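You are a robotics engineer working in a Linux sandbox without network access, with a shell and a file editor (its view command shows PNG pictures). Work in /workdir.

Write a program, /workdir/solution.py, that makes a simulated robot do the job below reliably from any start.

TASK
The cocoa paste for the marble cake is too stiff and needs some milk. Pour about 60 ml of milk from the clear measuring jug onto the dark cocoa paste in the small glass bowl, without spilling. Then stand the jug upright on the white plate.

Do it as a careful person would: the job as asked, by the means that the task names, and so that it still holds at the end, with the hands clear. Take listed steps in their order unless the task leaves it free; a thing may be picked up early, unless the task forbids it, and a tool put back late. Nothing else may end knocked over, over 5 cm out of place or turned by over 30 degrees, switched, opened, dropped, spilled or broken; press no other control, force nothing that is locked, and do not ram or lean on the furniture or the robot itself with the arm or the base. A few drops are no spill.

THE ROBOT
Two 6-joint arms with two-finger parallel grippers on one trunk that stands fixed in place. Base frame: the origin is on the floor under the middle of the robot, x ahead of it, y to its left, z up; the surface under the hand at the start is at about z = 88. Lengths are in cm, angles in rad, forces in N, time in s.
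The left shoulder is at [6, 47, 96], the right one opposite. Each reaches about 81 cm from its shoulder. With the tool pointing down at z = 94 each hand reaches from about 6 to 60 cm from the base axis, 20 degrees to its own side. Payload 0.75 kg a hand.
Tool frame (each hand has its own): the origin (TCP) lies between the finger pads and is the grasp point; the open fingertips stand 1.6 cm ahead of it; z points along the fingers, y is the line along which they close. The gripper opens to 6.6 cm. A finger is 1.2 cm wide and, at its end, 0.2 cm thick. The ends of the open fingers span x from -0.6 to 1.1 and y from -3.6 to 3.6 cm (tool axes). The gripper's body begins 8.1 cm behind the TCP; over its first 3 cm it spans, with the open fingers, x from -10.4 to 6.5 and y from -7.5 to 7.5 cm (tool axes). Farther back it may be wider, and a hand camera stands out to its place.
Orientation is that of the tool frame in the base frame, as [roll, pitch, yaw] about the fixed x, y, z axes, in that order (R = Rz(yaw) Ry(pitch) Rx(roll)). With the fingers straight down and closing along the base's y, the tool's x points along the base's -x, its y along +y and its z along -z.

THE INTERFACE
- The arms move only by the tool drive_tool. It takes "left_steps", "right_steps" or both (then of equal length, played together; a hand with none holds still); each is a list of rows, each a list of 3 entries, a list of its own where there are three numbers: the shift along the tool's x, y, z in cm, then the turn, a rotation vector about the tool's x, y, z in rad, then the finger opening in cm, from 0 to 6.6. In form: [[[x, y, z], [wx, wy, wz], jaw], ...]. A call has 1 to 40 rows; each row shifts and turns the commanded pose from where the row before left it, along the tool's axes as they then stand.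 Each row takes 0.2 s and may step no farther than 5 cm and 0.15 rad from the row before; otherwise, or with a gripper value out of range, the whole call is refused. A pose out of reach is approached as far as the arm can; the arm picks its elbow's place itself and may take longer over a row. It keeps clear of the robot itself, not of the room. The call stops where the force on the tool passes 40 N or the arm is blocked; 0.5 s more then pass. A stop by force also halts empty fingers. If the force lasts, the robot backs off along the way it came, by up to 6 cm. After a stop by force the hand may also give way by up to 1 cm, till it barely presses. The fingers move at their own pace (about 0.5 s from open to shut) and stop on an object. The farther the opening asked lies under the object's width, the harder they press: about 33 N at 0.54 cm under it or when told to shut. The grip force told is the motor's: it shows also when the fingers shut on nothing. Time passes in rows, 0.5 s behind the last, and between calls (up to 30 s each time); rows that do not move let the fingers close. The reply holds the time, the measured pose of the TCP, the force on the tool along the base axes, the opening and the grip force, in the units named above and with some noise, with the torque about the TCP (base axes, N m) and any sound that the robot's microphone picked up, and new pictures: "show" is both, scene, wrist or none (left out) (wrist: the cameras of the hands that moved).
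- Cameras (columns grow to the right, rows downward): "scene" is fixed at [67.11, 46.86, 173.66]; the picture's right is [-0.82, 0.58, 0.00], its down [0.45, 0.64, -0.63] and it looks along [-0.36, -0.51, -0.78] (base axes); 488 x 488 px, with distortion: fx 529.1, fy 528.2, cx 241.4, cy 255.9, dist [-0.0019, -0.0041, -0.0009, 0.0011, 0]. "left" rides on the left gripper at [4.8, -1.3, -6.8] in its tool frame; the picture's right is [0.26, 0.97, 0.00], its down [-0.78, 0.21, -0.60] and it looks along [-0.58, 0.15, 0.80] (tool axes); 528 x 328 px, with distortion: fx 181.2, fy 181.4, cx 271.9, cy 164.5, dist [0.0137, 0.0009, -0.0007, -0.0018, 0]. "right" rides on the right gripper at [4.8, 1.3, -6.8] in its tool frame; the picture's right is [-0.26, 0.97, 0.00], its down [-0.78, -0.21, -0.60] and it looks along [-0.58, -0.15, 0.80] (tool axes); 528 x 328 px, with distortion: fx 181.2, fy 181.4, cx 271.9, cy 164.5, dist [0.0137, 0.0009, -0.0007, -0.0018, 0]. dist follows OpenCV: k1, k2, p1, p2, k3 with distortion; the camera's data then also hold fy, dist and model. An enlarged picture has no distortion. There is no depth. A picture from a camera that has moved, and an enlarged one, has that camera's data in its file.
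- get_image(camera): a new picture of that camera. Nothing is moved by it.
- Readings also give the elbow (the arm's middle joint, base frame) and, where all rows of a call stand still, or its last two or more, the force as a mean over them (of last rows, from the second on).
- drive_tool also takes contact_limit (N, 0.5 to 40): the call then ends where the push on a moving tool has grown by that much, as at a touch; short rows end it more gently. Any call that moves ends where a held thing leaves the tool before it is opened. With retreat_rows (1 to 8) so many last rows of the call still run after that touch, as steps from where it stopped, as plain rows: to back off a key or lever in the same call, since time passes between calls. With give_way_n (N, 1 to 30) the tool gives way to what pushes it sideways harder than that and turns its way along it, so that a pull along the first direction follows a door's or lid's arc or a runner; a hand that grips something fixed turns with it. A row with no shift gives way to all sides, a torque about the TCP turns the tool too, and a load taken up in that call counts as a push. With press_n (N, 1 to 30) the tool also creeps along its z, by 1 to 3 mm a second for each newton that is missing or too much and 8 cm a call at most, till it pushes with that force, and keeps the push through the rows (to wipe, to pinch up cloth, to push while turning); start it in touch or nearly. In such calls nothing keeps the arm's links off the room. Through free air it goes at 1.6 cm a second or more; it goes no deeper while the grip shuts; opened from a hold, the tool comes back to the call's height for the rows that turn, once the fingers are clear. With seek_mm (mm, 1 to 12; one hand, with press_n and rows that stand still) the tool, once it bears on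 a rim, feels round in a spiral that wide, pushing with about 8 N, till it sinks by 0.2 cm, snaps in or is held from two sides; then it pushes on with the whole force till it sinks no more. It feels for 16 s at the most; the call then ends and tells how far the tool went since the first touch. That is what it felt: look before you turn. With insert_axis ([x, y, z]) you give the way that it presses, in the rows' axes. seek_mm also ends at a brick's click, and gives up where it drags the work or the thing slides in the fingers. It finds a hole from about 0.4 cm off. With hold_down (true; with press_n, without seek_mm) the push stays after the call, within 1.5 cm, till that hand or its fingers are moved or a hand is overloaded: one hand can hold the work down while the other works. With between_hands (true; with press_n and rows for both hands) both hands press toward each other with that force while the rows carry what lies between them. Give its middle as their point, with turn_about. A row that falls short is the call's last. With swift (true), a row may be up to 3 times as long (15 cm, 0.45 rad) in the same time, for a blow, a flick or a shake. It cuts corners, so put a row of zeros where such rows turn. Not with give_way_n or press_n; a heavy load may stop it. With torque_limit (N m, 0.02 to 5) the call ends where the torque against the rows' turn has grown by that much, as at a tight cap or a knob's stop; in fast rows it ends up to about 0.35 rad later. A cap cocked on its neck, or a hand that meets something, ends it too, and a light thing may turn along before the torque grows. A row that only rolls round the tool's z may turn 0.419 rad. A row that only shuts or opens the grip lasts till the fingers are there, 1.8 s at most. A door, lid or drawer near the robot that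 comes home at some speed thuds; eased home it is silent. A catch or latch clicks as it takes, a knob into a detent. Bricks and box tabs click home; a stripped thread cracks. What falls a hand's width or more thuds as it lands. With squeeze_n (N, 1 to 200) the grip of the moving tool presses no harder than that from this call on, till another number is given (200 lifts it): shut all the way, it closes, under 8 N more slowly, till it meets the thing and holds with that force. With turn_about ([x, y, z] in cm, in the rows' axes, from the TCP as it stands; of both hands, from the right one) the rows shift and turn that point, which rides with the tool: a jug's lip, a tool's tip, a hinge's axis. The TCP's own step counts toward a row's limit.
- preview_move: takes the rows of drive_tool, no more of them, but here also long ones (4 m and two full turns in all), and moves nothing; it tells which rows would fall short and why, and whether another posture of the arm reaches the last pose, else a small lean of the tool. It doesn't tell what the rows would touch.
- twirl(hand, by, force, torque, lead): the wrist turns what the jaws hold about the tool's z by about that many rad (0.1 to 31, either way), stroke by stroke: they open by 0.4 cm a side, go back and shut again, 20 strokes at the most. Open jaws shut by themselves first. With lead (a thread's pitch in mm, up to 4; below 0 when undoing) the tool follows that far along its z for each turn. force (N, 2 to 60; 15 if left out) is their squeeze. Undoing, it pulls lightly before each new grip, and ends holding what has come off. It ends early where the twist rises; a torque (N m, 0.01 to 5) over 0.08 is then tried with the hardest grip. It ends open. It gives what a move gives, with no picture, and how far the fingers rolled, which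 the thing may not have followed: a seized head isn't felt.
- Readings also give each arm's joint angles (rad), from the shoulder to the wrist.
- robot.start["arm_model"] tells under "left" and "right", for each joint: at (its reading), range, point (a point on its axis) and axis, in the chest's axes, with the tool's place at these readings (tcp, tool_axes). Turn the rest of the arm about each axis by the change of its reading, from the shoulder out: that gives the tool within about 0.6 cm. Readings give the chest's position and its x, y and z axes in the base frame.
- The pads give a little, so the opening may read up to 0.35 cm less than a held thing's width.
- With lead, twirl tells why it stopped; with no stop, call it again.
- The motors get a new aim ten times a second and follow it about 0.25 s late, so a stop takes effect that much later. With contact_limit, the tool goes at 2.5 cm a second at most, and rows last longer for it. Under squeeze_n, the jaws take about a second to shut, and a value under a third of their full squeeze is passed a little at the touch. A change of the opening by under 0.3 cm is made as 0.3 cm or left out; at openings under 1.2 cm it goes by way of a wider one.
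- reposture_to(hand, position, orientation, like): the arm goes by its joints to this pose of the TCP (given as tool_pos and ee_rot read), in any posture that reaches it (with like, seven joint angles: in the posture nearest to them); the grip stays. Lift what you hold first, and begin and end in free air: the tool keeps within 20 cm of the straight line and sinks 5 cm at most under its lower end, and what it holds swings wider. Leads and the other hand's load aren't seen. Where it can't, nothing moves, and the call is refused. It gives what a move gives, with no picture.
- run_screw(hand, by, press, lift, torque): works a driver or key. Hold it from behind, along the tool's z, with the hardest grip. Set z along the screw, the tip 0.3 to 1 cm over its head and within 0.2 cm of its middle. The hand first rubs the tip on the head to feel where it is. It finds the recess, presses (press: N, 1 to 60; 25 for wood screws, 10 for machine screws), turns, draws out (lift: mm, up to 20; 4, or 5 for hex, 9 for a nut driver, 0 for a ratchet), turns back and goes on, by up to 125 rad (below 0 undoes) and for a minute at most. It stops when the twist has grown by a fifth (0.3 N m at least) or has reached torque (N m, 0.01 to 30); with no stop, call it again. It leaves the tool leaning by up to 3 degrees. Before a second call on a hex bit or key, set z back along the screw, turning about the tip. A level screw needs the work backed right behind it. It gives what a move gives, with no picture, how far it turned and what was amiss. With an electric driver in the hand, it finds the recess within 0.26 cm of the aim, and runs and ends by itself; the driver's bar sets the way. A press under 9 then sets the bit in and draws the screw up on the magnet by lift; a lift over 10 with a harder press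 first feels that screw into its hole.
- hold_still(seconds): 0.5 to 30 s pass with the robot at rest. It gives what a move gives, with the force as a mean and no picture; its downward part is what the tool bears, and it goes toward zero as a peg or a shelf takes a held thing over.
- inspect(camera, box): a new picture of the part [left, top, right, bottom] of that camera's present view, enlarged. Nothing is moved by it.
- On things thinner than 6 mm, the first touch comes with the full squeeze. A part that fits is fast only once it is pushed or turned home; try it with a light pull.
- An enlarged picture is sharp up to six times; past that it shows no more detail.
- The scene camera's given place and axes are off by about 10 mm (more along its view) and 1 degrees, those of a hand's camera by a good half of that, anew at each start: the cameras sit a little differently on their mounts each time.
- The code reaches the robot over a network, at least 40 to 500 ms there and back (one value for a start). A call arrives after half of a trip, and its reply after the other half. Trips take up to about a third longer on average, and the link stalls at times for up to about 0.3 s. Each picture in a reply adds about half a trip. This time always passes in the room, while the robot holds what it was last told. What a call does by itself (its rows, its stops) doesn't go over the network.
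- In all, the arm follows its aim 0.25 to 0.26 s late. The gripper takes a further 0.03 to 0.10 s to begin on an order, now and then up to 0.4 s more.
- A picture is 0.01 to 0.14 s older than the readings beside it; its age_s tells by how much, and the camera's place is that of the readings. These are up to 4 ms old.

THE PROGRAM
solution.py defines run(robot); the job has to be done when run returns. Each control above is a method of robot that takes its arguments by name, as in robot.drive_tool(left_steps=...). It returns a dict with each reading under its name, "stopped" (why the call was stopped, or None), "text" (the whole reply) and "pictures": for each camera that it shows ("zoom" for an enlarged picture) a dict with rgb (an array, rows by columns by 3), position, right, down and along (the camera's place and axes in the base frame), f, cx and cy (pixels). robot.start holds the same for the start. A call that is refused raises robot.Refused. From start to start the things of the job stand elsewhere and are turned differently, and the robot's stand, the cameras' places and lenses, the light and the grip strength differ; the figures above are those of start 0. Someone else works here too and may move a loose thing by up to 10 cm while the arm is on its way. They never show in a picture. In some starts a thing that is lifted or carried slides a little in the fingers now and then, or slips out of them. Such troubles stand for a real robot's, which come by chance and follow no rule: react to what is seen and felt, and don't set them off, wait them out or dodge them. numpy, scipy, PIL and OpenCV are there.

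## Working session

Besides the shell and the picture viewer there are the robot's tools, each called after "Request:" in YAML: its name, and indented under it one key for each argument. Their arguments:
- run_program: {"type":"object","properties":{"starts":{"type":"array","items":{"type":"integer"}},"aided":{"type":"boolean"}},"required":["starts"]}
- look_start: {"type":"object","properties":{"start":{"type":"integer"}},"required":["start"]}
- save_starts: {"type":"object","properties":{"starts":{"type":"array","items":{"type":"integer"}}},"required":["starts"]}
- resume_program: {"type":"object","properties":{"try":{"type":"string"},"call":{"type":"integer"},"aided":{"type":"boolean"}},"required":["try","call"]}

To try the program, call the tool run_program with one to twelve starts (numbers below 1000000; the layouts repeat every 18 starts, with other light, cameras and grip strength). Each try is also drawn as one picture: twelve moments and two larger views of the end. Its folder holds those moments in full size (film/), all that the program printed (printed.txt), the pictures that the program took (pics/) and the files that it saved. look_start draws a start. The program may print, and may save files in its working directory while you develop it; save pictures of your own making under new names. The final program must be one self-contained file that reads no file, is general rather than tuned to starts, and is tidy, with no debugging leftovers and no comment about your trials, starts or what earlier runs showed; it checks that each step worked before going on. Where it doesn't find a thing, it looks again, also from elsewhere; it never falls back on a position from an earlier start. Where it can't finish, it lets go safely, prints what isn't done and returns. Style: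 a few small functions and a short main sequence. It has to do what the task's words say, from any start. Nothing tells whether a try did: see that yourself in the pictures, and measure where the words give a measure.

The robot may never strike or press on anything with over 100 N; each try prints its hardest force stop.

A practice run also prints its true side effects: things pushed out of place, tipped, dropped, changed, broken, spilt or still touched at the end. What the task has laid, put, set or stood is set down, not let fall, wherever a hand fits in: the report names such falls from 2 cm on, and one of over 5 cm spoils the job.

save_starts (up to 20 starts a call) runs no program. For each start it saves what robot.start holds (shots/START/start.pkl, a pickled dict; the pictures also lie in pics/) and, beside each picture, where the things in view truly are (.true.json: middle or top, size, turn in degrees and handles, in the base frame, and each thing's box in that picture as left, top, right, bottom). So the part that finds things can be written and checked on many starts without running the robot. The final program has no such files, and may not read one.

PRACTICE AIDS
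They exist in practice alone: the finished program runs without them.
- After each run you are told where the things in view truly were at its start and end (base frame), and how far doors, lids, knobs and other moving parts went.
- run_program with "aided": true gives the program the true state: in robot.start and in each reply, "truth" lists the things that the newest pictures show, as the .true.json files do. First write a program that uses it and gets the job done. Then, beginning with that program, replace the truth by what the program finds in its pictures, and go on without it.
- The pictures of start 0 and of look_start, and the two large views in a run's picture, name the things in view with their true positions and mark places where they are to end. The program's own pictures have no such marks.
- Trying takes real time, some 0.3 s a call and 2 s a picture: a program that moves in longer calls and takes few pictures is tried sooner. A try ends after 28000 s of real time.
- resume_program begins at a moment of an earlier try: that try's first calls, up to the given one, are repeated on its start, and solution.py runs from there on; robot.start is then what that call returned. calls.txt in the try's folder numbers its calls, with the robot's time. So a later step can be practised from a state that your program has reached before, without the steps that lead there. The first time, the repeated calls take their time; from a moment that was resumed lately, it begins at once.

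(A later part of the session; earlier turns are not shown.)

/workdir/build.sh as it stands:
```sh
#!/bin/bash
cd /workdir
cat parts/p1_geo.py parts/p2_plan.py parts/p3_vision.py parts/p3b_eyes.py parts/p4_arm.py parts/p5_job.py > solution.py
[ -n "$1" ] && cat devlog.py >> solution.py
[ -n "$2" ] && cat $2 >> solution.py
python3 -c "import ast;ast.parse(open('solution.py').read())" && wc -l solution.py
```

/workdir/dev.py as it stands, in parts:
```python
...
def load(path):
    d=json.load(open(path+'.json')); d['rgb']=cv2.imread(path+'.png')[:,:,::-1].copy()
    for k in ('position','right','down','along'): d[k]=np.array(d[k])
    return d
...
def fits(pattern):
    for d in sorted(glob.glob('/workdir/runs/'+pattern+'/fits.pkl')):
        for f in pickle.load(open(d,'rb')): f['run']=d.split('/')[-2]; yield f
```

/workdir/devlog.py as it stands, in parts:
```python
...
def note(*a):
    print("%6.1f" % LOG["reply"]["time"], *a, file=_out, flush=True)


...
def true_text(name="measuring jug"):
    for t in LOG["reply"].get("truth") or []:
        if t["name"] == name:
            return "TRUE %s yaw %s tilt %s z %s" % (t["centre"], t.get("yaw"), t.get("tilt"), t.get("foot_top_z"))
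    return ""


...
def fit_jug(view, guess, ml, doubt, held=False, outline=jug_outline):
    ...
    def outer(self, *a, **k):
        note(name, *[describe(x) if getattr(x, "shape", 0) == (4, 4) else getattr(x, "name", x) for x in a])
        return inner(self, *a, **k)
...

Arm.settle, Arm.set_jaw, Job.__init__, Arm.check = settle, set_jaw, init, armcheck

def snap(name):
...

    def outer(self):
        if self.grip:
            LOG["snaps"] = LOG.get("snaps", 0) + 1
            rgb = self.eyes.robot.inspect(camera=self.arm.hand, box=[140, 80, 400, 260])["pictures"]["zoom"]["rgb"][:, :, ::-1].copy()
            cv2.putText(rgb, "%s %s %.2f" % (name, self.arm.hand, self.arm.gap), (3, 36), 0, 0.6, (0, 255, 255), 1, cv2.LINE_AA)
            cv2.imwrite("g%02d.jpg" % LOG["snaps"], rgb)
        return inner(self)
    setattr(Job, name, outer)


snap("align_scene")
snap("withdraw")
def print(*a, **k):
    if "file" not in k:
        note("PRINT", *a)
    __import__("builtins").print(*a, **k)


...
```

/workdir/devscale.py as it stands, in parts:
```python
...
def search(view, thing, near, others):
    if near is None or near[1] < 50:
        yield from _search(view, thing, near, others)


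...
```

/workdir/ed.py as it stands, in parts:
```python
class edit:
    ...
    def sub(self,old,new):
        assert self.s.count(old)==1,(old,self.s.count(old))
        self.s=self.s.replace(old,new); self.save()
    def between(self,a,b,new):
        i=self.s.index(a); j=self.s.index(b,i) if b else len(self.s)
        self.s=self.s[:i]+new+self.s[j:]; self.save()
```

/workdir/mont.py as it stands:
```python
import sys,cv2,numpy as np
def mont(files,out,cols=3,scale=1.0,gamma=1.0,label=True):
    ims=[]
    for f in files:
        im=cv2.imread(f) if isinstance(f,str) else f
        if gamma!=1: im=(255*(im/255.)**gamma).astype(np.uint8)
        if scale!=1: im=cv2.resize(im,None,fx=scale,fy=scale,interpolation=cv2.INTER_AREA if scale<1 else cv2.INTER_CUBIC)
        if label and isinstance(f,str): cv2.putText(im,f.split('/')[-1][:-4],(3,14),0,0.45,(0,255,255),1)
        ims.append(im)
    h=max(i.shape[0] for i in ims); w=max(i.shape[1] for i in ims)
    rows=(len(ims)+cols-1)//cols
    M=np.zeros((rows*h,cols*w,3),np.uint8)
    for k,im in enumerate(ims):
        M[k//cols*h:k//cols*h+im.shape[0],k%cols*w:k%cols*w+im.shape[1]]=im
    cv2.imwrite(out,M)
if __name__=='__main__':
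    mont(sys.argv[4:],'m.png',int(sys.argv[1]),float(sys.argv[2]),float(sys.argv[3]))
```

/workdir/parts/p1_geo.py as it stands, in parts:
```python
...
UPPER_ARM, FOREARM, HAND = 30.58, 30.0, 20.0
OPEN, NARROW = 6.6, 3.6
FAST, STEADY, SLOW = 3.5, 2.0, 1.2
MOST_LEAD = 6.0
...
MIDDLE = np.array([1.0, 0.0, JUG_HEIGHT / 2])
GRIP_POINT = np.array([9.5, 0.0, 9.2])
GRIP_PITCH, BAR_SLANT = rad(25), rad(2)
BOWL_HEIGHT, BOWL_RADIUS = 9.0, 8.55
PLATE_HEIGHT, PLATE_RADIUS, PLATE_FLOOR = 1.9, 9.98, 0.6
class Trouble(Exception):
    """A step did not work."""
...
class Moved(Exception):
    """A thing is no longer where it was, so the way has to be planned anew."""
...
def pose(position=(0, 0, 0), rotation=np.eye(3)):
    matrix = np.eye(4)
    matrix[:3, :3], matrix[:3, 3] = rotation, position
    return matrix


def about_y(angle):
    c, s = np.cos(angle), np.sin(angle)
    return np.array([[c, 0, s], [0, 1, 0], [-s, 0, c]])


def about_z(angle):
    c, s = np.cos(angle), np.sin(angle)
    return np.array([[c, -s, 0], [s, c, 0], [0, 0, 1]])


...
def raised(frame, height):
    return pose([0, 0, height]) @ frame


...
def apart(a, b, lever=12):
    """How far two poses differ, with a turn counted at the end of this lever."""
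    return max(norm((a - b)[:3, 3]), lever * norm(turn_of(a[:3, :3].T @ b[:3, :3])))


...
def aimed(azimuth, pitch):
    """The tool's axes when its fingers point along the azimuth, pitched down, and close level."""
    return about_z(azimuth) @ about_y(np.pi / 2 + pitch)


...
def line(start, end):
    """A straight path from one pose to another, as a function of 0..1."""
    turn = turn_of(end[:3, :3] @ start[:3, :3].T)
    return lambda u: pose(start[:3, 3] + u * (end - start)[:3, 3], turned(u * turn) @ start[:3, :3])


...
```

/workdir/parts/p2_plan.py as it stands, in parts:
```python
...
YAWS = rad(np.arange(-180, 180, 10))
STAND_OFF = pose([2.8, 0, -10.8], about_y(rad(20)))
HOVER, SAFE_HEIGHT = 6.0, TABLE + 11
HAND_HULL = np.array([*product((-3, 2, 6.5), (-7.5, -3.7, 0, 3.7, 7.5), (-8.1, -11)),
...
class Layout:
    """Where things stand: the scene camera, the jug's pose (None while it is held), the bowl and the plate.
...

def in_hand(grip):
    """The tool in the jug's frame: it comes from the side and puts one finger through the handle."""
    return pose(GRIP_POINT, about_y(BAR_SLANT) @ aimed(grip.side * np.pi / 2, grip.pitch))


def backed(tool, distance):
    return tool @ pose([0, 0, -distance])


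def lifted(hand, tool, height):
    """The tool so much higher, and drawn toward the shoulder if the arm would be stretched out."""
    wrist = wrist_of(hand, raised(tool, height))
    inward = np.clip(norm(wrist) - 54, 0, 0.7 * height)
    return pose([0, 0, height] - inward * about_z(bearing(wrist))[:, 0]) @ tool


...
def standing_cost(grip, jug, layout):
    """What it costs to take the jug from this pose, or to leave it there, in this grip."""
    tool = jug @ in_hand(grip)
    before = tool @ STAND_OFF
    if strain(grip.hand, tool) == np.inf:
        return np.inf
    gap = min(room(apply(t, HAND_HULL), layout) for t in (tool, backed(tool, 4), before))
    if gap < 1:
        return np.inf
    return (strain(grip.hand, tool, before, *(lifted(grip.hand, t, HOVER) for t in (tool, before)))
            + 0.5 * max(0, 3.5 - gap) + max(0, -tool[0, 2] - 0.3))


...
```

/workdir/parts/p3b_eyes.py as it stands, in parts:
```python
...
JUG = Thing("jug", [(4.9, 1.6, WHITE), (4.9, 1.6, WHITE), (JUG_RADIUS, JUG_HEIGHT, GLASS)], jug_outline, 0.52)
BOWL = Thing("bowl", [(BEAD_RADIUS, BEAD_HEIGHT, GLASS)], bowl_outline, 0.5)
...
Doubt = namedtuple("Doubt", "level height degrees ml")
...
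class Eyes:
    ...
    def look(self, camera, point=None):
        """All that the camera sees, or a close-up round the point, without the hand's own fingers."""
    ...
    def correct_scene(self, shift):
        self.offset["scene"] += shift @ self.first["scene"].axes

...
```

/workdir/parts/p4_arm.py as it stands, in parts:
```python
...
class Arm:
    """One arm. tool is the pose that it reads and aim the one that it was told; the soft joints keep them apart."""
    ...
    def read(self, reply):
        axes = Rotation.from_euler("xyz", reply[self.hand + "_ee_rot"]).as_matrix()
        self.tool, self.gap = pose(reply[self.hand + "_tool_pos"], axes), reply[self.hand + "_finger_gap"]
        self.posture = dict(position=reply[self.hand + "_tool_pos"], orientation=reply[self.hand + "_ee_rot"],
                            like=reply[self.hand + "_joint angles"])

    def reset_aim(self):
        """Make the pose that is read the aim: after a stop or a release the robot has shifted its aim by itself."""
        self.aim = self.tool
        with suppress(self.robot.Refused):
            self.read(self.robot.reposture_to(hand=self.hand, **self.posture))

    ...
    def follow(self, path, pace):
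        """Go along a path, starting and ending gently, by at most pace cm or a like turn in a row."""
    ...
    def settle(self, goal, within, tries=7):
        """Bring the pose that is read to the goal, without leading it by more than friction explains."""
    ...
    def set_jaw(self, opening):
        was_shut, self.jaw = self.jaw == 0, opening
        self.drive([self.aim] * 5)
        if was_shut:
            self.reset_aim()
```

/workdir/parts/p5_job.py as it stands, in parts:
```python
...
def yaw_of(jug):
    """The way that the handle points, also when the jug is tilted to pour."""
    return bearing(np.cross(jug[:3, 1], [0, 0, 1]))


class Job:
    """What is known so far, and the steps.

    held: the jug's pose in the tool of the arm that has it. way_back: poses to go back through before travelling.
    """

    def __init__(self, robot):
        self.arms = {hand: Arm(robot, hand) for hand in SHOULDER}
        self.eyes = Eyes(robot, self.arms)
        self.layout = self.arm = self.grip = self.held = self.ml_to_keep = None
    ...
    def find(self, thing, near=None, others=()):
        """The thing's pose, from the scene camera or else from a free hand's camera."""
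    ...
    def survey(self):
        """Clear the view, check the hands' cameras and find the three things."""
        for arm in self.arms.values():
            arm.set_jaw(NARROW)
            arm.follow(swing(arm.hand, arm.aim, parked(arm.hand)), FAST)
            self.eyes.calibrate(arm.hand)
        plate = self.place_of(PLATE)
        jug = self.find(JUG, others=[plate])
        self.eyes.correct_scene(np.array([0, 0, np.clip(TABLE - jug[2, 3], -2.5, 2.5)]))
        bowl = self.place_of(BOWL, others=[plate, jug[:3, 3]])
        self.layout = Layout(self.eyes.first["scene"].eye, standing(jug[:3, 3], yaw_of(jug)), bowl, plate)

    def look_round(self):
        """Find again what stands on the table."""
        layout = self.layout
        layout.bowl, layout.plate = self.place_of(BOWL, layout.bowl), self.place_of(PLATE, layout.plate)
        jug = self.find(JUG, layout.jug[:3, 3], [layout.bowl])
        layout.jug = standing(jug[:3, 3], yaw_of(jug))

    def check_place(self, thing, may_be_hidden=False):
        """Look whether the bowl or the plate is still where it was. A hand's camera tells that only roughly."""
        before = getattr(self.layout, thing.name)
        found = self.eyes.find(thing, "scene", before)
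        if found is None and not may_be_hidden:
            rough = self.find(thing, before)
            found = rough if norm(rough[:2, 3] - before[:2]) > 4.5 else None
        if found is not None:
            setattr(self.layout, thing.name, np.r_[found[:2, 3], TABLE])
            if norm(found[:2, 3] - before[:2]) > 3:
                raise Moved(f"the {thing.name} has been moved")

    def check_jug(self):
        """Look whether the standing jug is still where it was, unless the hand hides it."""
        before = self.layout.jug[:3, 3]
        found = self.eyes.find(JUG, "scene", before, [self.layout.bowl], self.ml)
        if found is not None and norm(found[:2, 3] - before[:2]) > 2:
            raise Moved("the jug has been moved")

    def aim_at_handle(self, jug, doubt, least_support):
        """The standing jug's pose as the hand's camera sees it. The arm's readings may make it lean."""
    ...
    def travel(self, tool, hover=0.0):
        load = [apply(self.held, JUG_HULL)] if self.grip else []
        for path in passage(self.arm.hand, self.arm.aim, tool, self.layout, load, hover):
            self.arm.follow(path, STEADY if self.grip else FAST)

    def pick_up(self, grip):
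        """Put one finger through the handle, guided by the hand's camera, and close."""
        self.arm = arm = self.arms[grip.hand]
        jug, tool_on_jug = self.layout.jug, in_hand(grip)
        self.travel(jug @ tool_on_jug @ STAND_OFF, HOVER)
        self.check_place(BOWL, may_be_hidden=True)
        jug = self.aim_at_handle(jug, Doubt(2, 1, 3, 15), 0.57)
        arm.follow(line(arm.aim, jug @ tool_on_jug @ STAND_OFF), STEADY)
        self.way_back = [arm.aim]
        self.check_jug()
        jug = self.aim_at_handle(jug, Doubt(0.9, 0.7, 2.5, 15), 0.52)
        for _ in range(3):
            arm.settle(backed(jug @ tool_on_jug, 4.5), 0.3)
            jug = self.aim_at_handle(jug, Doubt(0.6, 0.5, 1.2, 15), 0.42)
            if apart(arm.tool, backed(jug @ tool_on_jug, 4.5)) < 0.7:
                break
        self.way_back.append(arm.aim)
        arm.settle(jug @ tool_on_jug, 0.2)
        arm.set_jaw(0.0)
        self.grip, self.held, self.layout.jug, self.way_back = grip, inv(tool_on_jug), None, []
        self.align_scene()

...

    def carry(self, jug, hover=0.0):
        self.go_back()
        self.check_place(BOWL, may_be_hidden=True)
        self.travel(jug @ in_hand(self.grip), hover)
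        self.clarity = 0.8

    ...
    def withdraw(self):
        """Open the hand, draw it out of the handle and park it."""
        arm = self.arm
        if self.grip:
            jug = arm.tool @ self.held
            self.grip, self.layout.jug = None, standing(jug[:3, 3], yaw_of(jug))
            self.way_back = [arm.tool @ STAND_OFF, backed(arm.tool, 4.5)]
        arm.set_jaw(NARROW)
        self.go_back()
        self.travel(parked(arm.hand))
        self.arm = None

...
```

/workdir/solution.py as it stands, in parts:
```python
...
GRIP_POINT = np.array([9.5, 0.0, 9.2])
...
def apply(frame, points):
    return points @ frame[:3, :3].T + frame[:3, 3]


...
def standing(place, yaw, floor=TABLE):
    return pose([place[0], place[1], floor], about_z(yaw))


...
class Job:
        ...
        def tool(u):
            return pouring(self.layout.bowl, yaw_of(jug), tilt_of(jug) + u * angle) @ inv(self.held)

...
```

View /workdir/m.png

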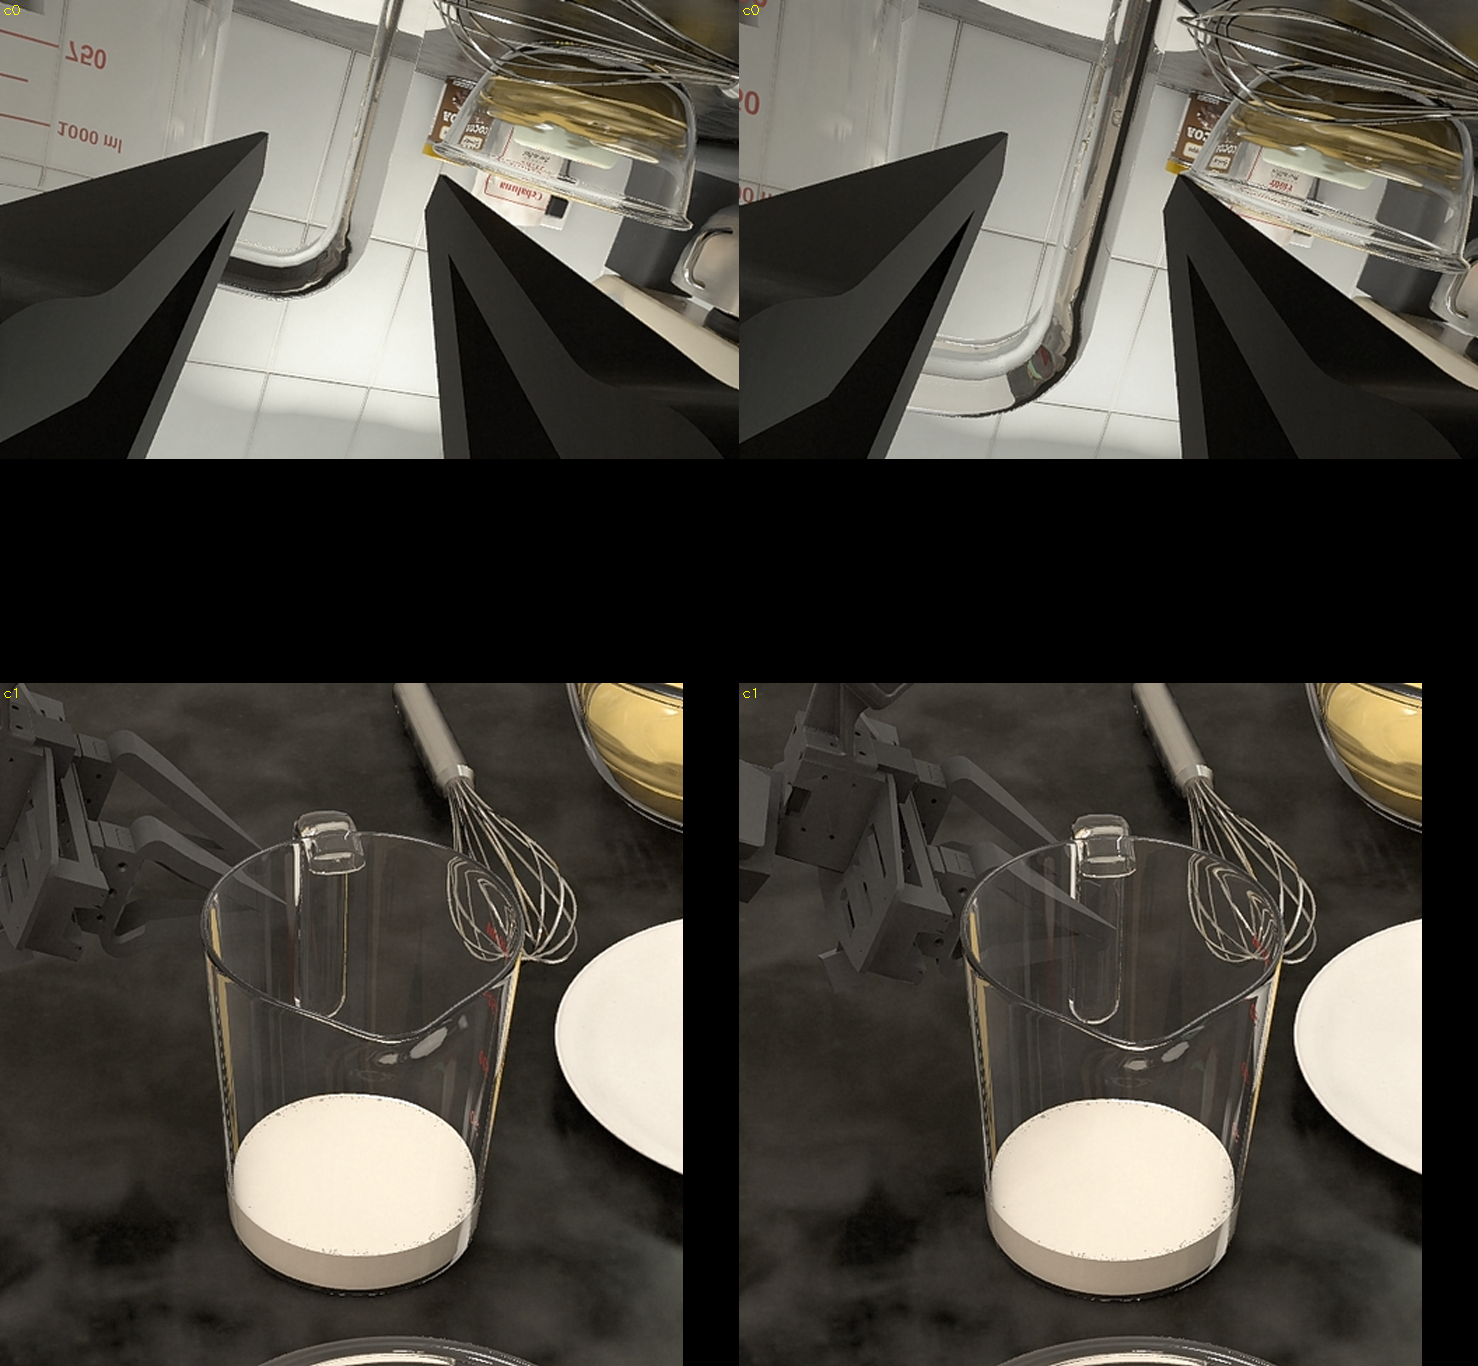

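```bash
cd /workdir && cat > t32.py <<'E'
import re,glob,sys,numpy as np
np.set_printoptions(precision=2,suppress=True,linewidth=200)
rows=[]
for f in sorted(glob.glob(sys.argv[1]+"/dev.txt")):
    last=None;side=None
    for l in open(f):
        m=re.search(r"pick_up Grip\(hand='(\w+)', side=(-?1)",l)
        if m: hand,side=m[1],int(m[2]); fits=[]
        t=re.search(r"TRUE \[([-\d.]+), ([-\d.]+), [-\d.]+\] yaw ([-\d.]+)",l)
        if not t or side is None: continue
        x,y,a=map(float,t.groups()); a=np.radians(a)
        h=np.array([x+9.5*np.cos(a),y+9.5*np.sin(a)])
        if "aim_at" in l:
            last=(h,a,np.array([x,y])); fits.append(re.search(r"g ([\d.]+) w ([\d.]+) moved ([\d.]+)",l).groups())
        if re.search(r"jaw \w+ 0.0",l) and last:
            h0,a0,c0=last; out=np.array([np.cos(a0),np.sin(a0)]); fw=np.array([np.cos(a0+side*np.pi/2),np.sin(a0+side*np.pi/2)])
            rows.append(((h-h0)@fw,(h-h0)@out,np.degrees((a-a0+np.pi)%(2*np.pi)-np.pi)*side,f.split("/")[1],hand,side,re.search(r"gap ([\d.]+)",l)[1],fits[-1]))
rows.sort()
print(len(rows)); A=np.array([r[:3] for r in rows]); print("mean",A.mean(0),"sd",A.std(0))
for r in rows[:3]+rows[-14:]: print("fwd %.2f out %.2f dyaw %.0f"%r[:3],*r[3:])
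print(np.percentile(A[:,0],[5,25,50,75,95]),np.percentile(A[:,1],[0,5,25,50,75,95,100]))
E
python3 t32.py 'runs/0[123]*'
```

```text
116
mean [ 0.17 -0.08  0.53] sd [0.32 0.18 1.09]
fwd -0.22 out -0.15 dyaw 1 017_start23 left 1 0.66 ('0.60', '0.68', '0.1')
fwd -0.17 out -0.00 dyaw -1 016_start134 left -1 0.84 ('0.44', '0.24', '0.2')
fwd -0.15 out 0.20 dyaw -1 016_start136 left 1 0.84 ('0.54', '0.65', '0.3')
fwd 0.57 out -0.45 dyaw 2 026_start16 left 1 0.88 ('0.42', '0.50', '0.4')
fwd 0.62 out -0.14 dyaw 2 016_start136 left 1 0.84 ('0.53', '0.59', '0.3')
fwd 0.63 out -0.04 dyaw 2 016_start137 left 1 0.94 ('0.57', '0.69', '0.3')
fwd 0.65 out -0.15 dyaw 3 026_start16 right -1 0.80 ('0.56', '0.48', '0.1')
fwd 0.66 out -0.43 dyaw 2 023_start216 right -1 0.93 ('0.53', '0.66', '0.6')
fwd 0.73 out -0.23 dyaw 3 032_start53 right -1 0.95 ('0.57', '0.67', '0.6')
fwd 0.77 out -0.18 dyaw 3 032_start303 left 1 0.87 ('0.54', '0.59', '0.2')
fwd 0.78 out -0.36 dyaw 3 017_start13 left 1 0.84 ('0.57', '0.59', '0.4')
fwd 0.87 out -0.36 dyaw 3 026_start21 left 1 0.92 ('0.53', '0.58', '0.5')
fwd 0.97 out -0.45 dyaw 3 016_start133 right -1 0.95 ('0.46', '0.59', '0.5')
fwd 1.01 out -0.15 dyaw -0 023_start350 left -1 0.98 ('0.56', '0.27', '0.7')
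fwd 1.05 out -0.15 dyaw 1 017_start13 left -1 0.96 ('0.55', '0.00', '0.1')
fwd 1.12 out -0.18 dyaw 2 017_start31 left -1 0.96 ('0.52', '0.00', '0.3')
fwd 1.90 out -0.77 dyaw 5 032_start45 left -1 0.98 ('0.40', '0.18', '0.2')
[-0.09  0.    0.03  0.25  0.8 ] [-0.77 -0.37 -0.2  -0.09  0.07  0.2   0.22]
```

```bash
cd /workdir && cat > x_depth.py <<'E'
np.set_printoptions(precision=2, suppress=True, linewidth=200)
def truth(robot,arm,name):
    r=robot.get_image(camera="scene")
    t=[t for t in r["truth"] if t["name"]=="measuring jug"][0]
    print("%-12s"%name, t["centre"], t["yaw"], "tilt",t["tilt"], "gap %.2f"%arm.gap, "rel", np.array(t["centre"])-arm.tool[:3,3])
    return t
def run(robot):
    r=robot.hold_still(seconds=0.5)
    arm=Arm(robot,"left"); arm.jaw=3.6; arm.read(r); arm.reset_aim()
    start=arm.tool
    t0=truth(robot,arm,"start")
    goal=start@pose([0,0,4.5])
    goal=pose([0,0.2,0.4])@goal
    for d in DEPTHS:
        print("depth",d)
        t=truth(robot,arm,"before")
        a=rad(t["yaw"]); a0=rad(t0["yaw"])
        shift=pose(np.r_[t["centre"][:2],0],about_z(a))@inv(pose(np.r_[t0["centre"][:2],0],about_z(a0)))
        off=np.r_[np.array(t0["centre"][:2])+9.5*about_z(a0)[:2,0]-goal[:2,3],0]
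        g=pose(-off)@shift@pose(off)@goal
        arm.jaw=3.6
        arm.settle(backed(g,4.5),0.3)
        arm.settle(backed(g,1.6),0.2)
        arm.set_jaw(2.4)
        g=backed(g,-d)
        arm.settle(g,0.2)
        truth(robot,arm,"in")
        arm.set_jaw(0.0)
        truth(robot,arm,"shut")
        cv2.imwrite("c%.1f.png"%d,robot.inspect(camera="left",box=[140,80,400,260])["pictures"]["zoom"]["rgb"][:,:,::-1])
        up=raised(g,7)
        arm.settle(up,0.3); truth(robot,arm,"lifted")
        for ang in (25,-15):
            arm.follow(line(arm.aim,arm.aim@pose(rotation=about_y(rad(ang)))),STEADY)
            arm.follow(line(arm.aim,arm.aim@pose(rotation=about_y(rad(-ang)))),STEADY)
            arm.settle(up,0.3); truth(robot,arm,"rocked %d"%ang)
        for k in range(3):
            arm.follow(line(arm.aim,raised(arm.aim,8)),4); arm.follow(line(arm.aim,raised(arm.aim,-8)),4)
        arm.settle(up,0.3); truth(robot,arm,"shaken")
        arm.settle(raised(g,-0.2),0.3,tries=3)
        arm.set_jaw(2.4); truth(robot,arm,"opened")
        arm.follow(line(arm.aim,backed(arm.aim,5)),SLOW)
DEPTHS=(1.4,0.7,0.0,-0.8)
E
cat parts/p1_geo.py parts/p2_plan.py parts/p4_arm.py x_depth.py > solution.py
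```

```text
(no output)
```

Request:
resume_program:
  try: "032_start45"
  call: 35
  aided: true

```text
start 45: the program ran to its end; ended at 265 s after 153 calls; force stops 0; side effects: none; picture: runs/036_start45/film.png
truly, at the start (base frame, cm): measuring jug middle [44.3, 11.1, 95.2], turned 92.0 degrees; small glass bowl middle [42.7, -14.7, 92.5], turned -102.0 degrees; side plate middle [64.0, 16.0, 89.0], turned -90.0 degrees
truly, at the end (base frame, cm): measuring jug middle [49.1, 9.0, 95.2], turned 101.0 degrees; small glass bowl middle [42.7, -14.7, 92.5], turned -102.0 degrees; side plate middle [64.0, 16.0, 89.0], turned -90.0 degrees; baking cupboard drawer middle [48.6, 0.0, 75.8], slid to 0.0 (shut 0.0, open 47.5); whisk middle [53.5, 36.0, 90.7], turned -87.0 degrees; bamboo skewer middle [65.7, -7.5, 88.2], turned -90.0 degrees; large glass bowl middle [68.0, 40.0, 93.2], turned -90.0 degrees; teaspoon middle [80.0, 10.0, 88.7], turned -90.0 degrees
truly, parts that move: baking cupboard drawer slides from 0 (shut) to 475 (open) mm: 0 at the start, 0 to 0 on the way, 0 at the end
4.3, 11.1, 95.2] 92.0 tilt 0 gap 3.60 rel [ 5.03 -6.5  -3.  ]
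in           [46.0, 10.8, 95.3] 90.0 tilt 0 gap 2.38 rel [ 1.46 -7.15 -0.82]
shut         [46.1, 10.6, 95.3] 90.0 tilt 0 gap 0.96 rel [ 1.47 -7.31 -0.83]
lifted       [47.1, 11.0, 99.5] 97.0 tilt 6 gap 0.92 rel [ 2.35 -6.86 -3.01]
rocked 25    [47.0, 11.0, 100.4] 98.0 tilt 5 gap 0.92 rel [ 2.41 -6.91 -2.87]
rocked -15   [46.9, 10.9, 100.1] 97.0 tilt 5 gap 0.92 rel [ 2.3  -6.91 -2.94]
shaken       [46.6, 10.8, 100.2] 97.0 tilt 3 gap 0.88 rel [ 1.95 -7.03 -2.88]
opened       [46.7, 10.4, 95.2] 95.0 tilt 0 gap 2.36 rel [ 2.6  -7.15  1.41]
depth 0.7
before       [46.7, 10.4, 95.2] 95.0 tilt 0 gap 2.36 rel [ 6.94 -7.01  0.44]
in           [47.7, 10.3, 95.3] 94.0 tilt 0 gap 2.42 rel [ 1.83 -6.89 -1.12]
shut         [47.9, 9.9, 95.2] 94.0 tilt 0 gap 0.89 rel [ 1.87 -7.24 -1.2 ]
lifted       [48.3, 10.2, 98.6] 99.0 tilt 7 gap 0.90 rel [ 2.33 -6.84 -2.37]
rocked 25    [48.7, 10.4, 101.3] 102.0 tilt 6 gap 0.92 rel [ 2.84 -6.81 -2.03]
rocked -15   [48.5, 10.4, 101.2] 100.0 tilt 6 gap 0.92 rel [ 2.64 -6.83 -2.17]
shaken       [48.6, 10.3, 101.3] 100.0 tilt 6 gap 0.92 rel [ 2.62 -6.92 -2.04]
opened       [48.7, 10.2, 95.2] 101.0 tilt 0 gap 2.39 rel [ 2.93 -6.98 -0.64]
depth 0.0
before       [48.7, 10.2, 95.2] 101.0 tilt 0 gap 2.39 rel [ 7.27 -6.5  -1.19]
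in           [48.7, 10.1, 95.3] 101.0 tilt 0 gap 2.39 rel [ 2.52 -6.73 -1.51]
shut         [48.9, 9.7, 95.2] 101.0 tilt 0 gap 0.88 rel [ 2.6  -7.11 -1.58]
lifted       [49.6, 10.0, 97.8] 106.0 tilt 7 gap 0.91 rel [ 3.07 -6.53 -3.4 ]
rocked 25    [49.7, 10.2, 100.6] 107.0 tilt 4 gap 0.89 rel [ 3.36 -6.67 -2.97]
rocked -15   [49.5, 10.1, 100.8] 106.0 tilt 4 gap 0.89 rel [ 3.21 -6.73 -2.97]
shaken       [48.7, 9.8, 100.8] 103.0 tilt 5 gap 0.84 rel [ 2.39 -6.92 -2.86]
opened       [49.0, 9.5, 95.2] 103.0 tilt 0 gap 2.42 rel [ 3.09 -7.37  0.24]
depth -0.8
before       [49.0, 9.5, 95.2] 103.0 tilt 0 gap 2.42 rel [ 7.35 -6.5  -0.41]
in           [49.0, 9.5, 95.2] 103.0 tilt 0 gap 2.42 rel [ 3.53 -6.52 -1.93]
shut         [49.1, 9.1, 95.2] 102.0 tilt 0 gap 0.97 rel [ 3.56 -6.92 -1.91]
lifted       [49.1, 9.0, 98.8] 102.0 tilt 5 gap 0.96 rel [ 3.32 -6.57 -2.67]
rocked 25    [50.4, 9.6, 101.7] 112.0 tilt 5 gap 0.98 rel [ 4.9  -6.26 -2.22]
rocked -15   [48.9, 9.2, 101.2] 102.0 tilt 2 gap 0.98 rel [ 3.39 -6.73 -2.87]
shaken       [49.0, 9.3, 101.3] 102.0 tilt 2 gap 0.98 rel [ 3.45 -6.65 -2.8 ]
opened       [49.1, 9.0, 95.2] 101.0 tilt 0 gap 2.36 rel [ 3.71 -6.73 -0.37]
```

```bash
cd /workdir && python3 mont.py 2 1.2 0.8 runs/036_start45/c1.4.png runs/036_start45/c0.7.png runs/036_start45/c0.0.png runs/036_start45/c-0.8.png; head -4 runs/036_start45/printed.txt
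```

```text
start        [44.3, 11.1, 95.2] 92.0 tilt 0 gap 3.60 rel [ 5.03 -6.5  -3.  ]
depth 1.4
before       [44.3, 11.1, 95.2] 92.0 tilt 0 gap 3.60 rel [ 5.03 -6.5  -3.  ]
in           [46.0, 10.8, 95.3] 90.0 tilt 0 gap 2.38 rel [ 1.46 -7.15 -0.82]
```

View /workdir/m.png

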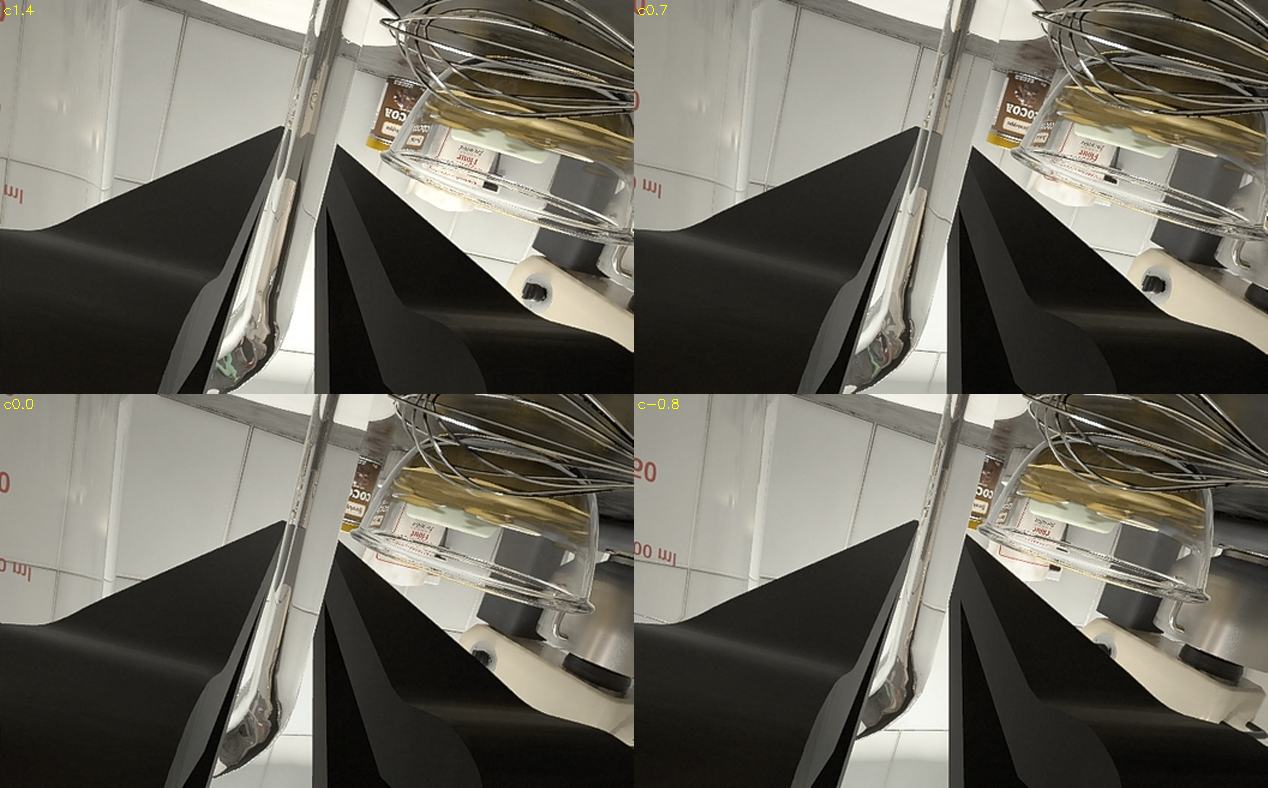

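```bash
cd /workdir && cp keep_solution.py solution.py && cat > t33.py <<'E'
import glob,sys,pickle,numpy as np
src="".join(open("parts/%s.py"%p).read() for p in ("p1_geo","p2_plan"))
exec(src)
np.set_printoptions(precision=2,suppress=True,linewidth=200)
def th(f):
    for t in f["truth"] or []:
        if t["name"]=="measuring jug": return apply(standing(t["centre"],rad(t["yaw"])),GRIP_POINT)
rows=[]
for p in sorted(glob.glob(sys.argv[1]+"/fits.pkl")):
    try: F=pickle.load(open(p,"rb"))
    except Exception as e: continue
    before=None
    for f in F:
        if f["who"][-1].startswith("fit_st") and f["pic"]["position"][2]>150 and 0.75*f["seen"][2]+0.25*f["seen"][3]>0.52: before=f
        if f["who"][-1].startswith("align") and before is not None:
            z=f["tool"][:3,2]*[1,1,0]; z/=norm(z)
            def grip(g):
                pt=apply(g["seen"][0],GRIP_POINT); e=g["pic"]["position"]
                pt=pt+(pt-e)*(0 if RAW else (97.2-(pt[2]-e[2]+f["pic"]["position"][2]))/(pt[2]-e[2]))
                return pt-e
            out=[]
            for RAW in (1,0): out.append((grip(f)-grip(before))@z)
            t=np.nan if th(f) is None or th(before) is None else (th(f)-th(before))@z
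            rows.append((*out,t,f["seen"][2],p.split("/")[1],f["n"]))
A=np.array([r[:4] for r in rows],float); ok=(A[:,3]>0.55)
print(len(rows),ok.sum())
for k in (0,1):
    e=(A[:,k]-A[:,2])[ok&np.isfinite(A[:,2])]; print("err",e.mean(),e.std(),np.percentile(e,[0,2,10,50,90,98,100]))
for r in sorted(rows)[-14:]: print("%.2f %.2f true %.2f g %.2f"%r[:4],*r[4:])
E
python3 t33.py 'runs/0[123]*'
```

```text
Traceback (most recent call last):
  File "/workdir/t33.py", line 14, in <module>
    if f["who"][-1].startswith("fit_st") and f["pic"]["position"][2]>150 and 0.75*f["seen"][2]+0.25*f["seen"][3]>0.52: before=f
                                             ~^^^^^^^
KeyError: 'pic'
```

```bash
cd /workdir && sed -i 's/    for f in F:/    for f in F:\n        if "pic" not in f: break/' t33.py && python3 t33.py 'runs/0[123]*'
```

```text
144 142
err 0.03755002060013796 0.3089449738309186 [-1.92 -0.48 -0.23  0.03  0.37  0.52  1.03]
err -0.006413320955856401 0.2656950006567613 [-2.06 -0.38 -0.16 -0.    0.18  0.52  0.96]
0.68 0.57 true nan g 0.77 019_start215 20
0.77 1.10 true 1.11 g 0.82 017_start31 9
0.81 0.94 true 0.89 g 0.80 026_start21 82
0.81 0.83 true nan g 0.80 019_start201 51
0.91 0.93 true 0.98 g 0.88 016_start133 8
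0.94 0.39 true 0.53 g 0.83 016_start136 21
0.97 0.95 true 0.99 g 0.80 023_start350 8
1.01 0.94 true nan g 0.66 019_start215 109
1.06 1.02 true 1.04 g 0.68 017_start13 9
1.08 0.58 true 0.65 g 0.87 026_start16 30
1.09 0.62 true 0.63 g 0.79 016_start137 8
1.15 0.87 true 0.80 g 0.74 017_start13 49
1.65 1.58 true 0.62 g 0.75 026_start16 11
1.75 1.73 true 1.92 g 0.83 032_start45 16
```

```bash
cd /workdir && cat > e25.py <<'E'
from ed import edit
e = edit("parts/p1_geo.py")
e.sub("OPEN, NARROW = 6.6, 3.6\n", "OPEN, NARROW, SNUG = 6.6, 3.6, 2.2\n")
e.sub("GRIP_PITCH, BAR_SLANT = rad(25), rad(2)\n", "GRIP_PITCH, GRIP_DEPTH, BAR_SLANT = rad(25), 0.4, rad(2)\n")
e = edit("parts/p2_plan.py")
e.sub("STAND_OFF = pose([2.8, 0, -10.8], about_y(rad(20)))\n", "STAND_OFF, BACK_OFF = pose([2.8, 0, -11.2], about_y(rad(20))), pose([0, 0, -4.9])\n")
e.between("def in_hand(grip):", "def lifted(", '''def backed(tool, distance):
    return tool @ pose([0, 0, -distance])


def in_hand(grip):
    """The tool in the jug's frame: it comes from the side and puts one finger through the handle."""
    return backed(pose(GRIP_POINT, about_y(BAR_SLANT) @ aimed(grip.side * np.pi / 2, grip.pitch)), -GRIP_DEPTH)


''')
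e.sub("(tool, backed(tool, 4), before)", "(tool, tool @ BACK_OFF, before)")
e = edit("parts/p5_job.py")
e.sub('''        if found is not None and norm(found[:2, 3] - before[:2]) > 2:
            raise Moved("the jug has been moved")
''','''        if found is not None:
            self.layout.jug = upright(found)
            if norm(found[:2, 3] - before[:2]) > 2:
                raise Moved("the jug has been moved")
''')
e.sub('''class Job:
''','''def upright(jug):
    return standing(jug[:3, 3], yaw_of(jug))


class Job:
''')
e.sub("Layout(self.eyes.first[\"scene\"].eye, standing(jug[:3, 3], yaw_of(jug)), bowl, plate)", "Layout(self.eyes.first[\"scene\"].eye, upright(jug), bowl, plate)")
e.sub('''        jug = self.find(JUG, layout.jug[:3, 3], [layout.bowl])
        layout.jug = standing(jug[:3, 3], yaw_of(jug))
''','''        layout.jug = upright(self.find(JUG, layout.jug[:3, 3], [layout.bowl]))
''')
e.between("    def pick_up(self, grip):", "    def carry(", '''    def approach(self, tool_on_jug):
        """Bring the open fingers just before the handle, guided by the hand's camera. Tells the jug's pose."""
        arm, jug = self.arm, self.layout.jug
        arm.set_jaw(NARROW)
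        self.travel(jug @ tool_on_jug @ STAND_OFF, HOVER)
        self.check_place(BOWL, may_be_hidden=True)
        jug = self.aim_at_handle(jug, Doubt(2, 1, 3, 15), 0.57)
        arm.follow(line(arm.aim, jug @ tool_on_jug @ STAND_OFF), STEADY)
        self.way_back = [arm.aim]
        self.check_jug()
        jug = self.aim_at_handle(jug, Doubt(0.9, 0.7, 2.5, 15), 0.52)
        for _ in range(3):
            arm.settle(jug @ tool_on_jug @ BACK_OFF, 0.3)
            jug = self.aim_at_handle(jug, Doubt(0.6, 0.5, 1.2, 15), 0.42)
            if apart(arm.tool, jug @ tool_on_jug @ BACK_OFF) < 0.7:
                break
        self.way_back.append(arm.aim)
        return jug

    def pick_up(self, grip):
        """Grip the handle. Once their tips flank it the fingers narrow, so that their backs clear the jug's wall."""
        self.arm = arm = self.arms[grip.hand]
        jug = self.approach(in_hand(grip))
        arm.settle(backed(jug @ in_hand(grip), 2), 0.3)
        arm.set_jaw(SNUG)
        arm.settle(jug @ in_hand(grip), 0.2)
        arm.set_jaw(0.0)
        self.check_grip(arm.tool @ inv(in_hand(grip)))
        self.grip, self.held, self.layout.jug, self.way_back = grip, inv(in_hand(grip)), None, []

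    def check_grip(self, jug):
        """See that the hand has not pushed the handle away. Half of what arm and camera differ by goes to the camera."""
        seen = fit_jug(self.eyes.look("scene", apply(jug, MIDDLE)), jug, self.ml, Doubt(1.8, 1, 3, 15))
        if seen.glass > 0.55:
            if apply(upright(seen.jug) - self.layout.jug, GRIP_POINT) @ self.arm.tool[:3, 2] > 1.1:
                raise Trouble("the handle has been pushed to the fingertips")
            error = apply(jug - seen.jug, GRIP_POINT) * [0.5, 0.5, 0]
            self.eyes.correct_scene(error)
            self.layout.shift(error)

''')
e.sub('''            jug = arm.tool @ self.held
            self.grip, self.layout.jug = None, standing(jug[:3, 3], yaw_of(jug))
            self.way_back = [arm.tool @ STAND_OFF, backed(arm.tool, 4.5)]
        arm.set_jaw(NARROW)
''','''            self.grip, self.layout.jug = None, upright(arm.tool @ self.held)
            self.way_back = [arm.tool @ STAND_OFF, arm.tool @ BACK_OFF]
        arm.set_jaw(max(arm.jaw, SNUG))
''')
e = edit("devlog.py")
e.sub('''    def outer(self):
        if self.grip:''','''    def outer(self, *a):
        if self.arm.jaw == 0:''')
e.sub("return inner(self)\n","return inner(self, *a)\n")
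e.sub('snap("align_scene")','snap("check_grip")')
e.sub('''Arm.settle, Arm.set_jaw, Job.__init__, Arm.check =''','''_go_back = Job.go_back


def go_back(self):
    had = bool(self.way_back) and not self.grip
    _go_back(self)
    if had and self.eyes.robot.start.get("truth"):
        self.eyes.robot.inspect(camera="scene", box=[0, 0, 488, 488])
        note("    backed out", true_text())


Job.go_back = go_back
Arm.settle, Arm.set_jaw, Job.__init__, Arm.check =''')
E
python3 e25.py && ./build.sh dev && cat t27.py | head -30
```

```text
1326 solution.py
from dev import *
import collections
seen={}
for d in sorted(glob.glob('shots/*'),key=lambda d:int(d[6:])):
    s=int(d[6:]); p=load(d+'/pics/000_scene'); T={t['name']:t for t in json.load(open(d+'/pics/000_scene.true.json'))['things']}
    P=lambda n: np.r_[T[n]['centre'][:2],88]
    key=(s%18,tuple(P('side plate')[:2]))
    if key in seen: continue
    seen[key]=1
    L=Layout(p['position'],jug_true(T['measuring jug']),P('small glass bowl'),P('side plate'))
    out=[]
    for g in GRIPS:
        c,y=plate_plan(g,L)
        if c<np.inf:
            tool=standing(L.plate,y,TABLE+PLATE_FLOOR)@in_hand(g.side); out.append('%s%+d c%.1f yaw %.0f reach %.1f/%.1f'%(g.hand,g.side,c,deg(y),norm(wrist_of(g.hand,tool)),norm(wrist_of(g.hand,raised(tool,4)))))
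    print(s,L.plate[:2],out)
```

```bash
cd /workdir && head -5 dev.py; sed -i 's/in_hand(g.side)/in_hand(g)/' t27.py && python3 t27.py; cat tplan.py | head -40
```

```text
import pickle,json,time,sys,glob,os
for _p in sorted(glob.glob('/workdir/parts/p*.py')): exec(compile(open(_p).read(),_p,'exec'))
from mont import mont
np.set_printoptions(precision=2,suppress=True,linewidth=200)
deg=np.degrees
0 [64. 16.] ['left+1 c1.8 yaw -140 reach 46.8/47.8', 'left-1 c8.4 yaw 140 reach 55.7/56.5']
1 [64.  6.] ['left+1 c4.1 yaw -140 reach 52.6/53.5']
2 [64.  1.] ['left+1 c2.9 yaw -140 reach 55.9/56.8', 'right-1 c6.0 yaw 140 reach 57.3/58.1']
3 [64.  1.] ['left+1 c2.9 yaw -140 reach 55.9/56.8', 'right-1 c6.0 yaw 140 reach 57.3/58.1']
4 [64.  6.] ['left+1 c4.1 yaw -140 reach 52.6/53.5']
5 [69. 11.] ['left+1 c2.0 yaw -140 reach 53.6/54.4']
6 [64.  6.] ['left+1 c4.1 yaw -140 reach 52.6/53.5']
7 [64.  6.] ['left+1 c4.1 yaw -140 reach 52.6/53.5']
8 [64. 11.] ['left+1 c2.0 yaw -140 reach 49.5/50.5']
9 [64. 16.] ['left+1 c1.8 yaw -140 reach 46.8/47.8', 'left-1 c8.4 yaw 140 reach 55.7/56.5']
10 [64.  6.] ['left+1 c4.1 yaw -140 reach 52.6/53.5']
11 [64. 11.] ['left+1 c2.0 yaw -140 reach 49.5/50.5']
12 [69. 21.] ['left+1 c1.4 yaw -140 reach 48.9/49.9', 'left-1 c7.3 yaw 140 reach 56.2/57.0']
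13 [64. 16.] ['left+1 c1.8 yaw -140 reach 46.8/47.8', 'left-1 c8.4 yaw 140 reach 55.7/56.5']
14 [69. 11.] ['left+1 c2.0 yaw -140 reach 53.6/54.4']
15 [64.  6.] ['left+1 c4.1 yaw -140 reach 52.6/53.5']
16 [64. 16.] ['left+1 c1.8 yaw -140 reach 46.8/47.8', 'left-1 c8.4 yaw 140 reach 55.7/56.5']
17 [64.  6.] ['left+1 c4.1 yaw -140 reach 52.6/53.5']
import pickle,time,sys,json,numpy as np
exec(open('parts/p1_geo.py').read()+open('parts/p2_plan.py').read())
np.set_printoptions(precision=1,suppress=True)
def truth(i):
    s=pickle.load(open(f'shots/{i}/start.pkl','rb'))
    T={t['name']:t for t in json.load(open(f'shots/{i}/pics/000_scene.true.json'))['things']}
    t=T['measuring jug']; y=rad(t['yaw']); pl=lambda n:np.array([*T[n]['centre'][:2],88])
    L=Layout(s['pictures']['scene']['position'],standing(np.array(t['centre'])-1.4*about_z(y)[:,0],y),pl('small glass bowl'),pl('side plate'))
    return s,L
def sim(L,paths=True):
    s=''; n=0; grip=None
    def way(h,a,b,load=None):
        if not paths: return ''
        try: p=passage(h,a,b,L,[] if load is None else [load],0); return ''
        except Trouble: return ' NOWAY'
    for poured in (False,True):
        R=Routes(L,poured)
        for k in range(6):
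            if grip is None:
                grip=R.first_grip(); n+=1; s+=' %s%+d(%.1f)'%(grip.hand[0],grip.side,standing_cost(grip,L.jug,L))
                g=in_hand(grip.side); tool=L.jug@g; load=apply(inv(g),JUG_HULL); h=grip.hand
                s+=way(h,parked(h),tool@STAND_OFF); L.jug=None
            rest=R.resting_pose(grip)
            if rest is None: break
            s+=way(h,tool,rest@g,load); J=L.jug=rest; s+=' >[%.0f,%.0f,%.0f](%.1f)'%(J[0,3],J[1,3],np.degrees(bearing(J[:3,0])),standing_cost(grip,J,L)); grip=None
        else: raise Trouble('loop')
        if not poured:
            c,yaw=pour_plan(grip,L); t2=pouring(L.bowl,yaw,0)@g; s+=way(h,tool,t2,load); tool=t2
            s+=' POUR(%.1f y%.0f d%.0f w%.1f)'%(c,np.degrees(yaw),max(norm(wrist_of(h,pouring(L.bowl,yaw,t)@g)) for t in rad([0,50,80])),watching_cost(grip,pouring(L.bowl,yaw,rad(75)),L))
        else:
            c,yaw=plate_plan(grip,L); t2=standing(L.plate,yaw,88.6)@g; s+=way(h,tool,t2,load); s+=' PLATE(%.1f y%.0f)'%(c,np.degrees(yaw))
    return n,s
if __name__=='__main__':
  for i in range(int(sys.argv[1]),int(sys.argv[2])):
    s,L=truth(i); t0=time.time()
    try: print(i,*sim(L),'%.1fs'%(time.time()-t0))
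    except Trouble as e: print(i,'FAIL',e)
```

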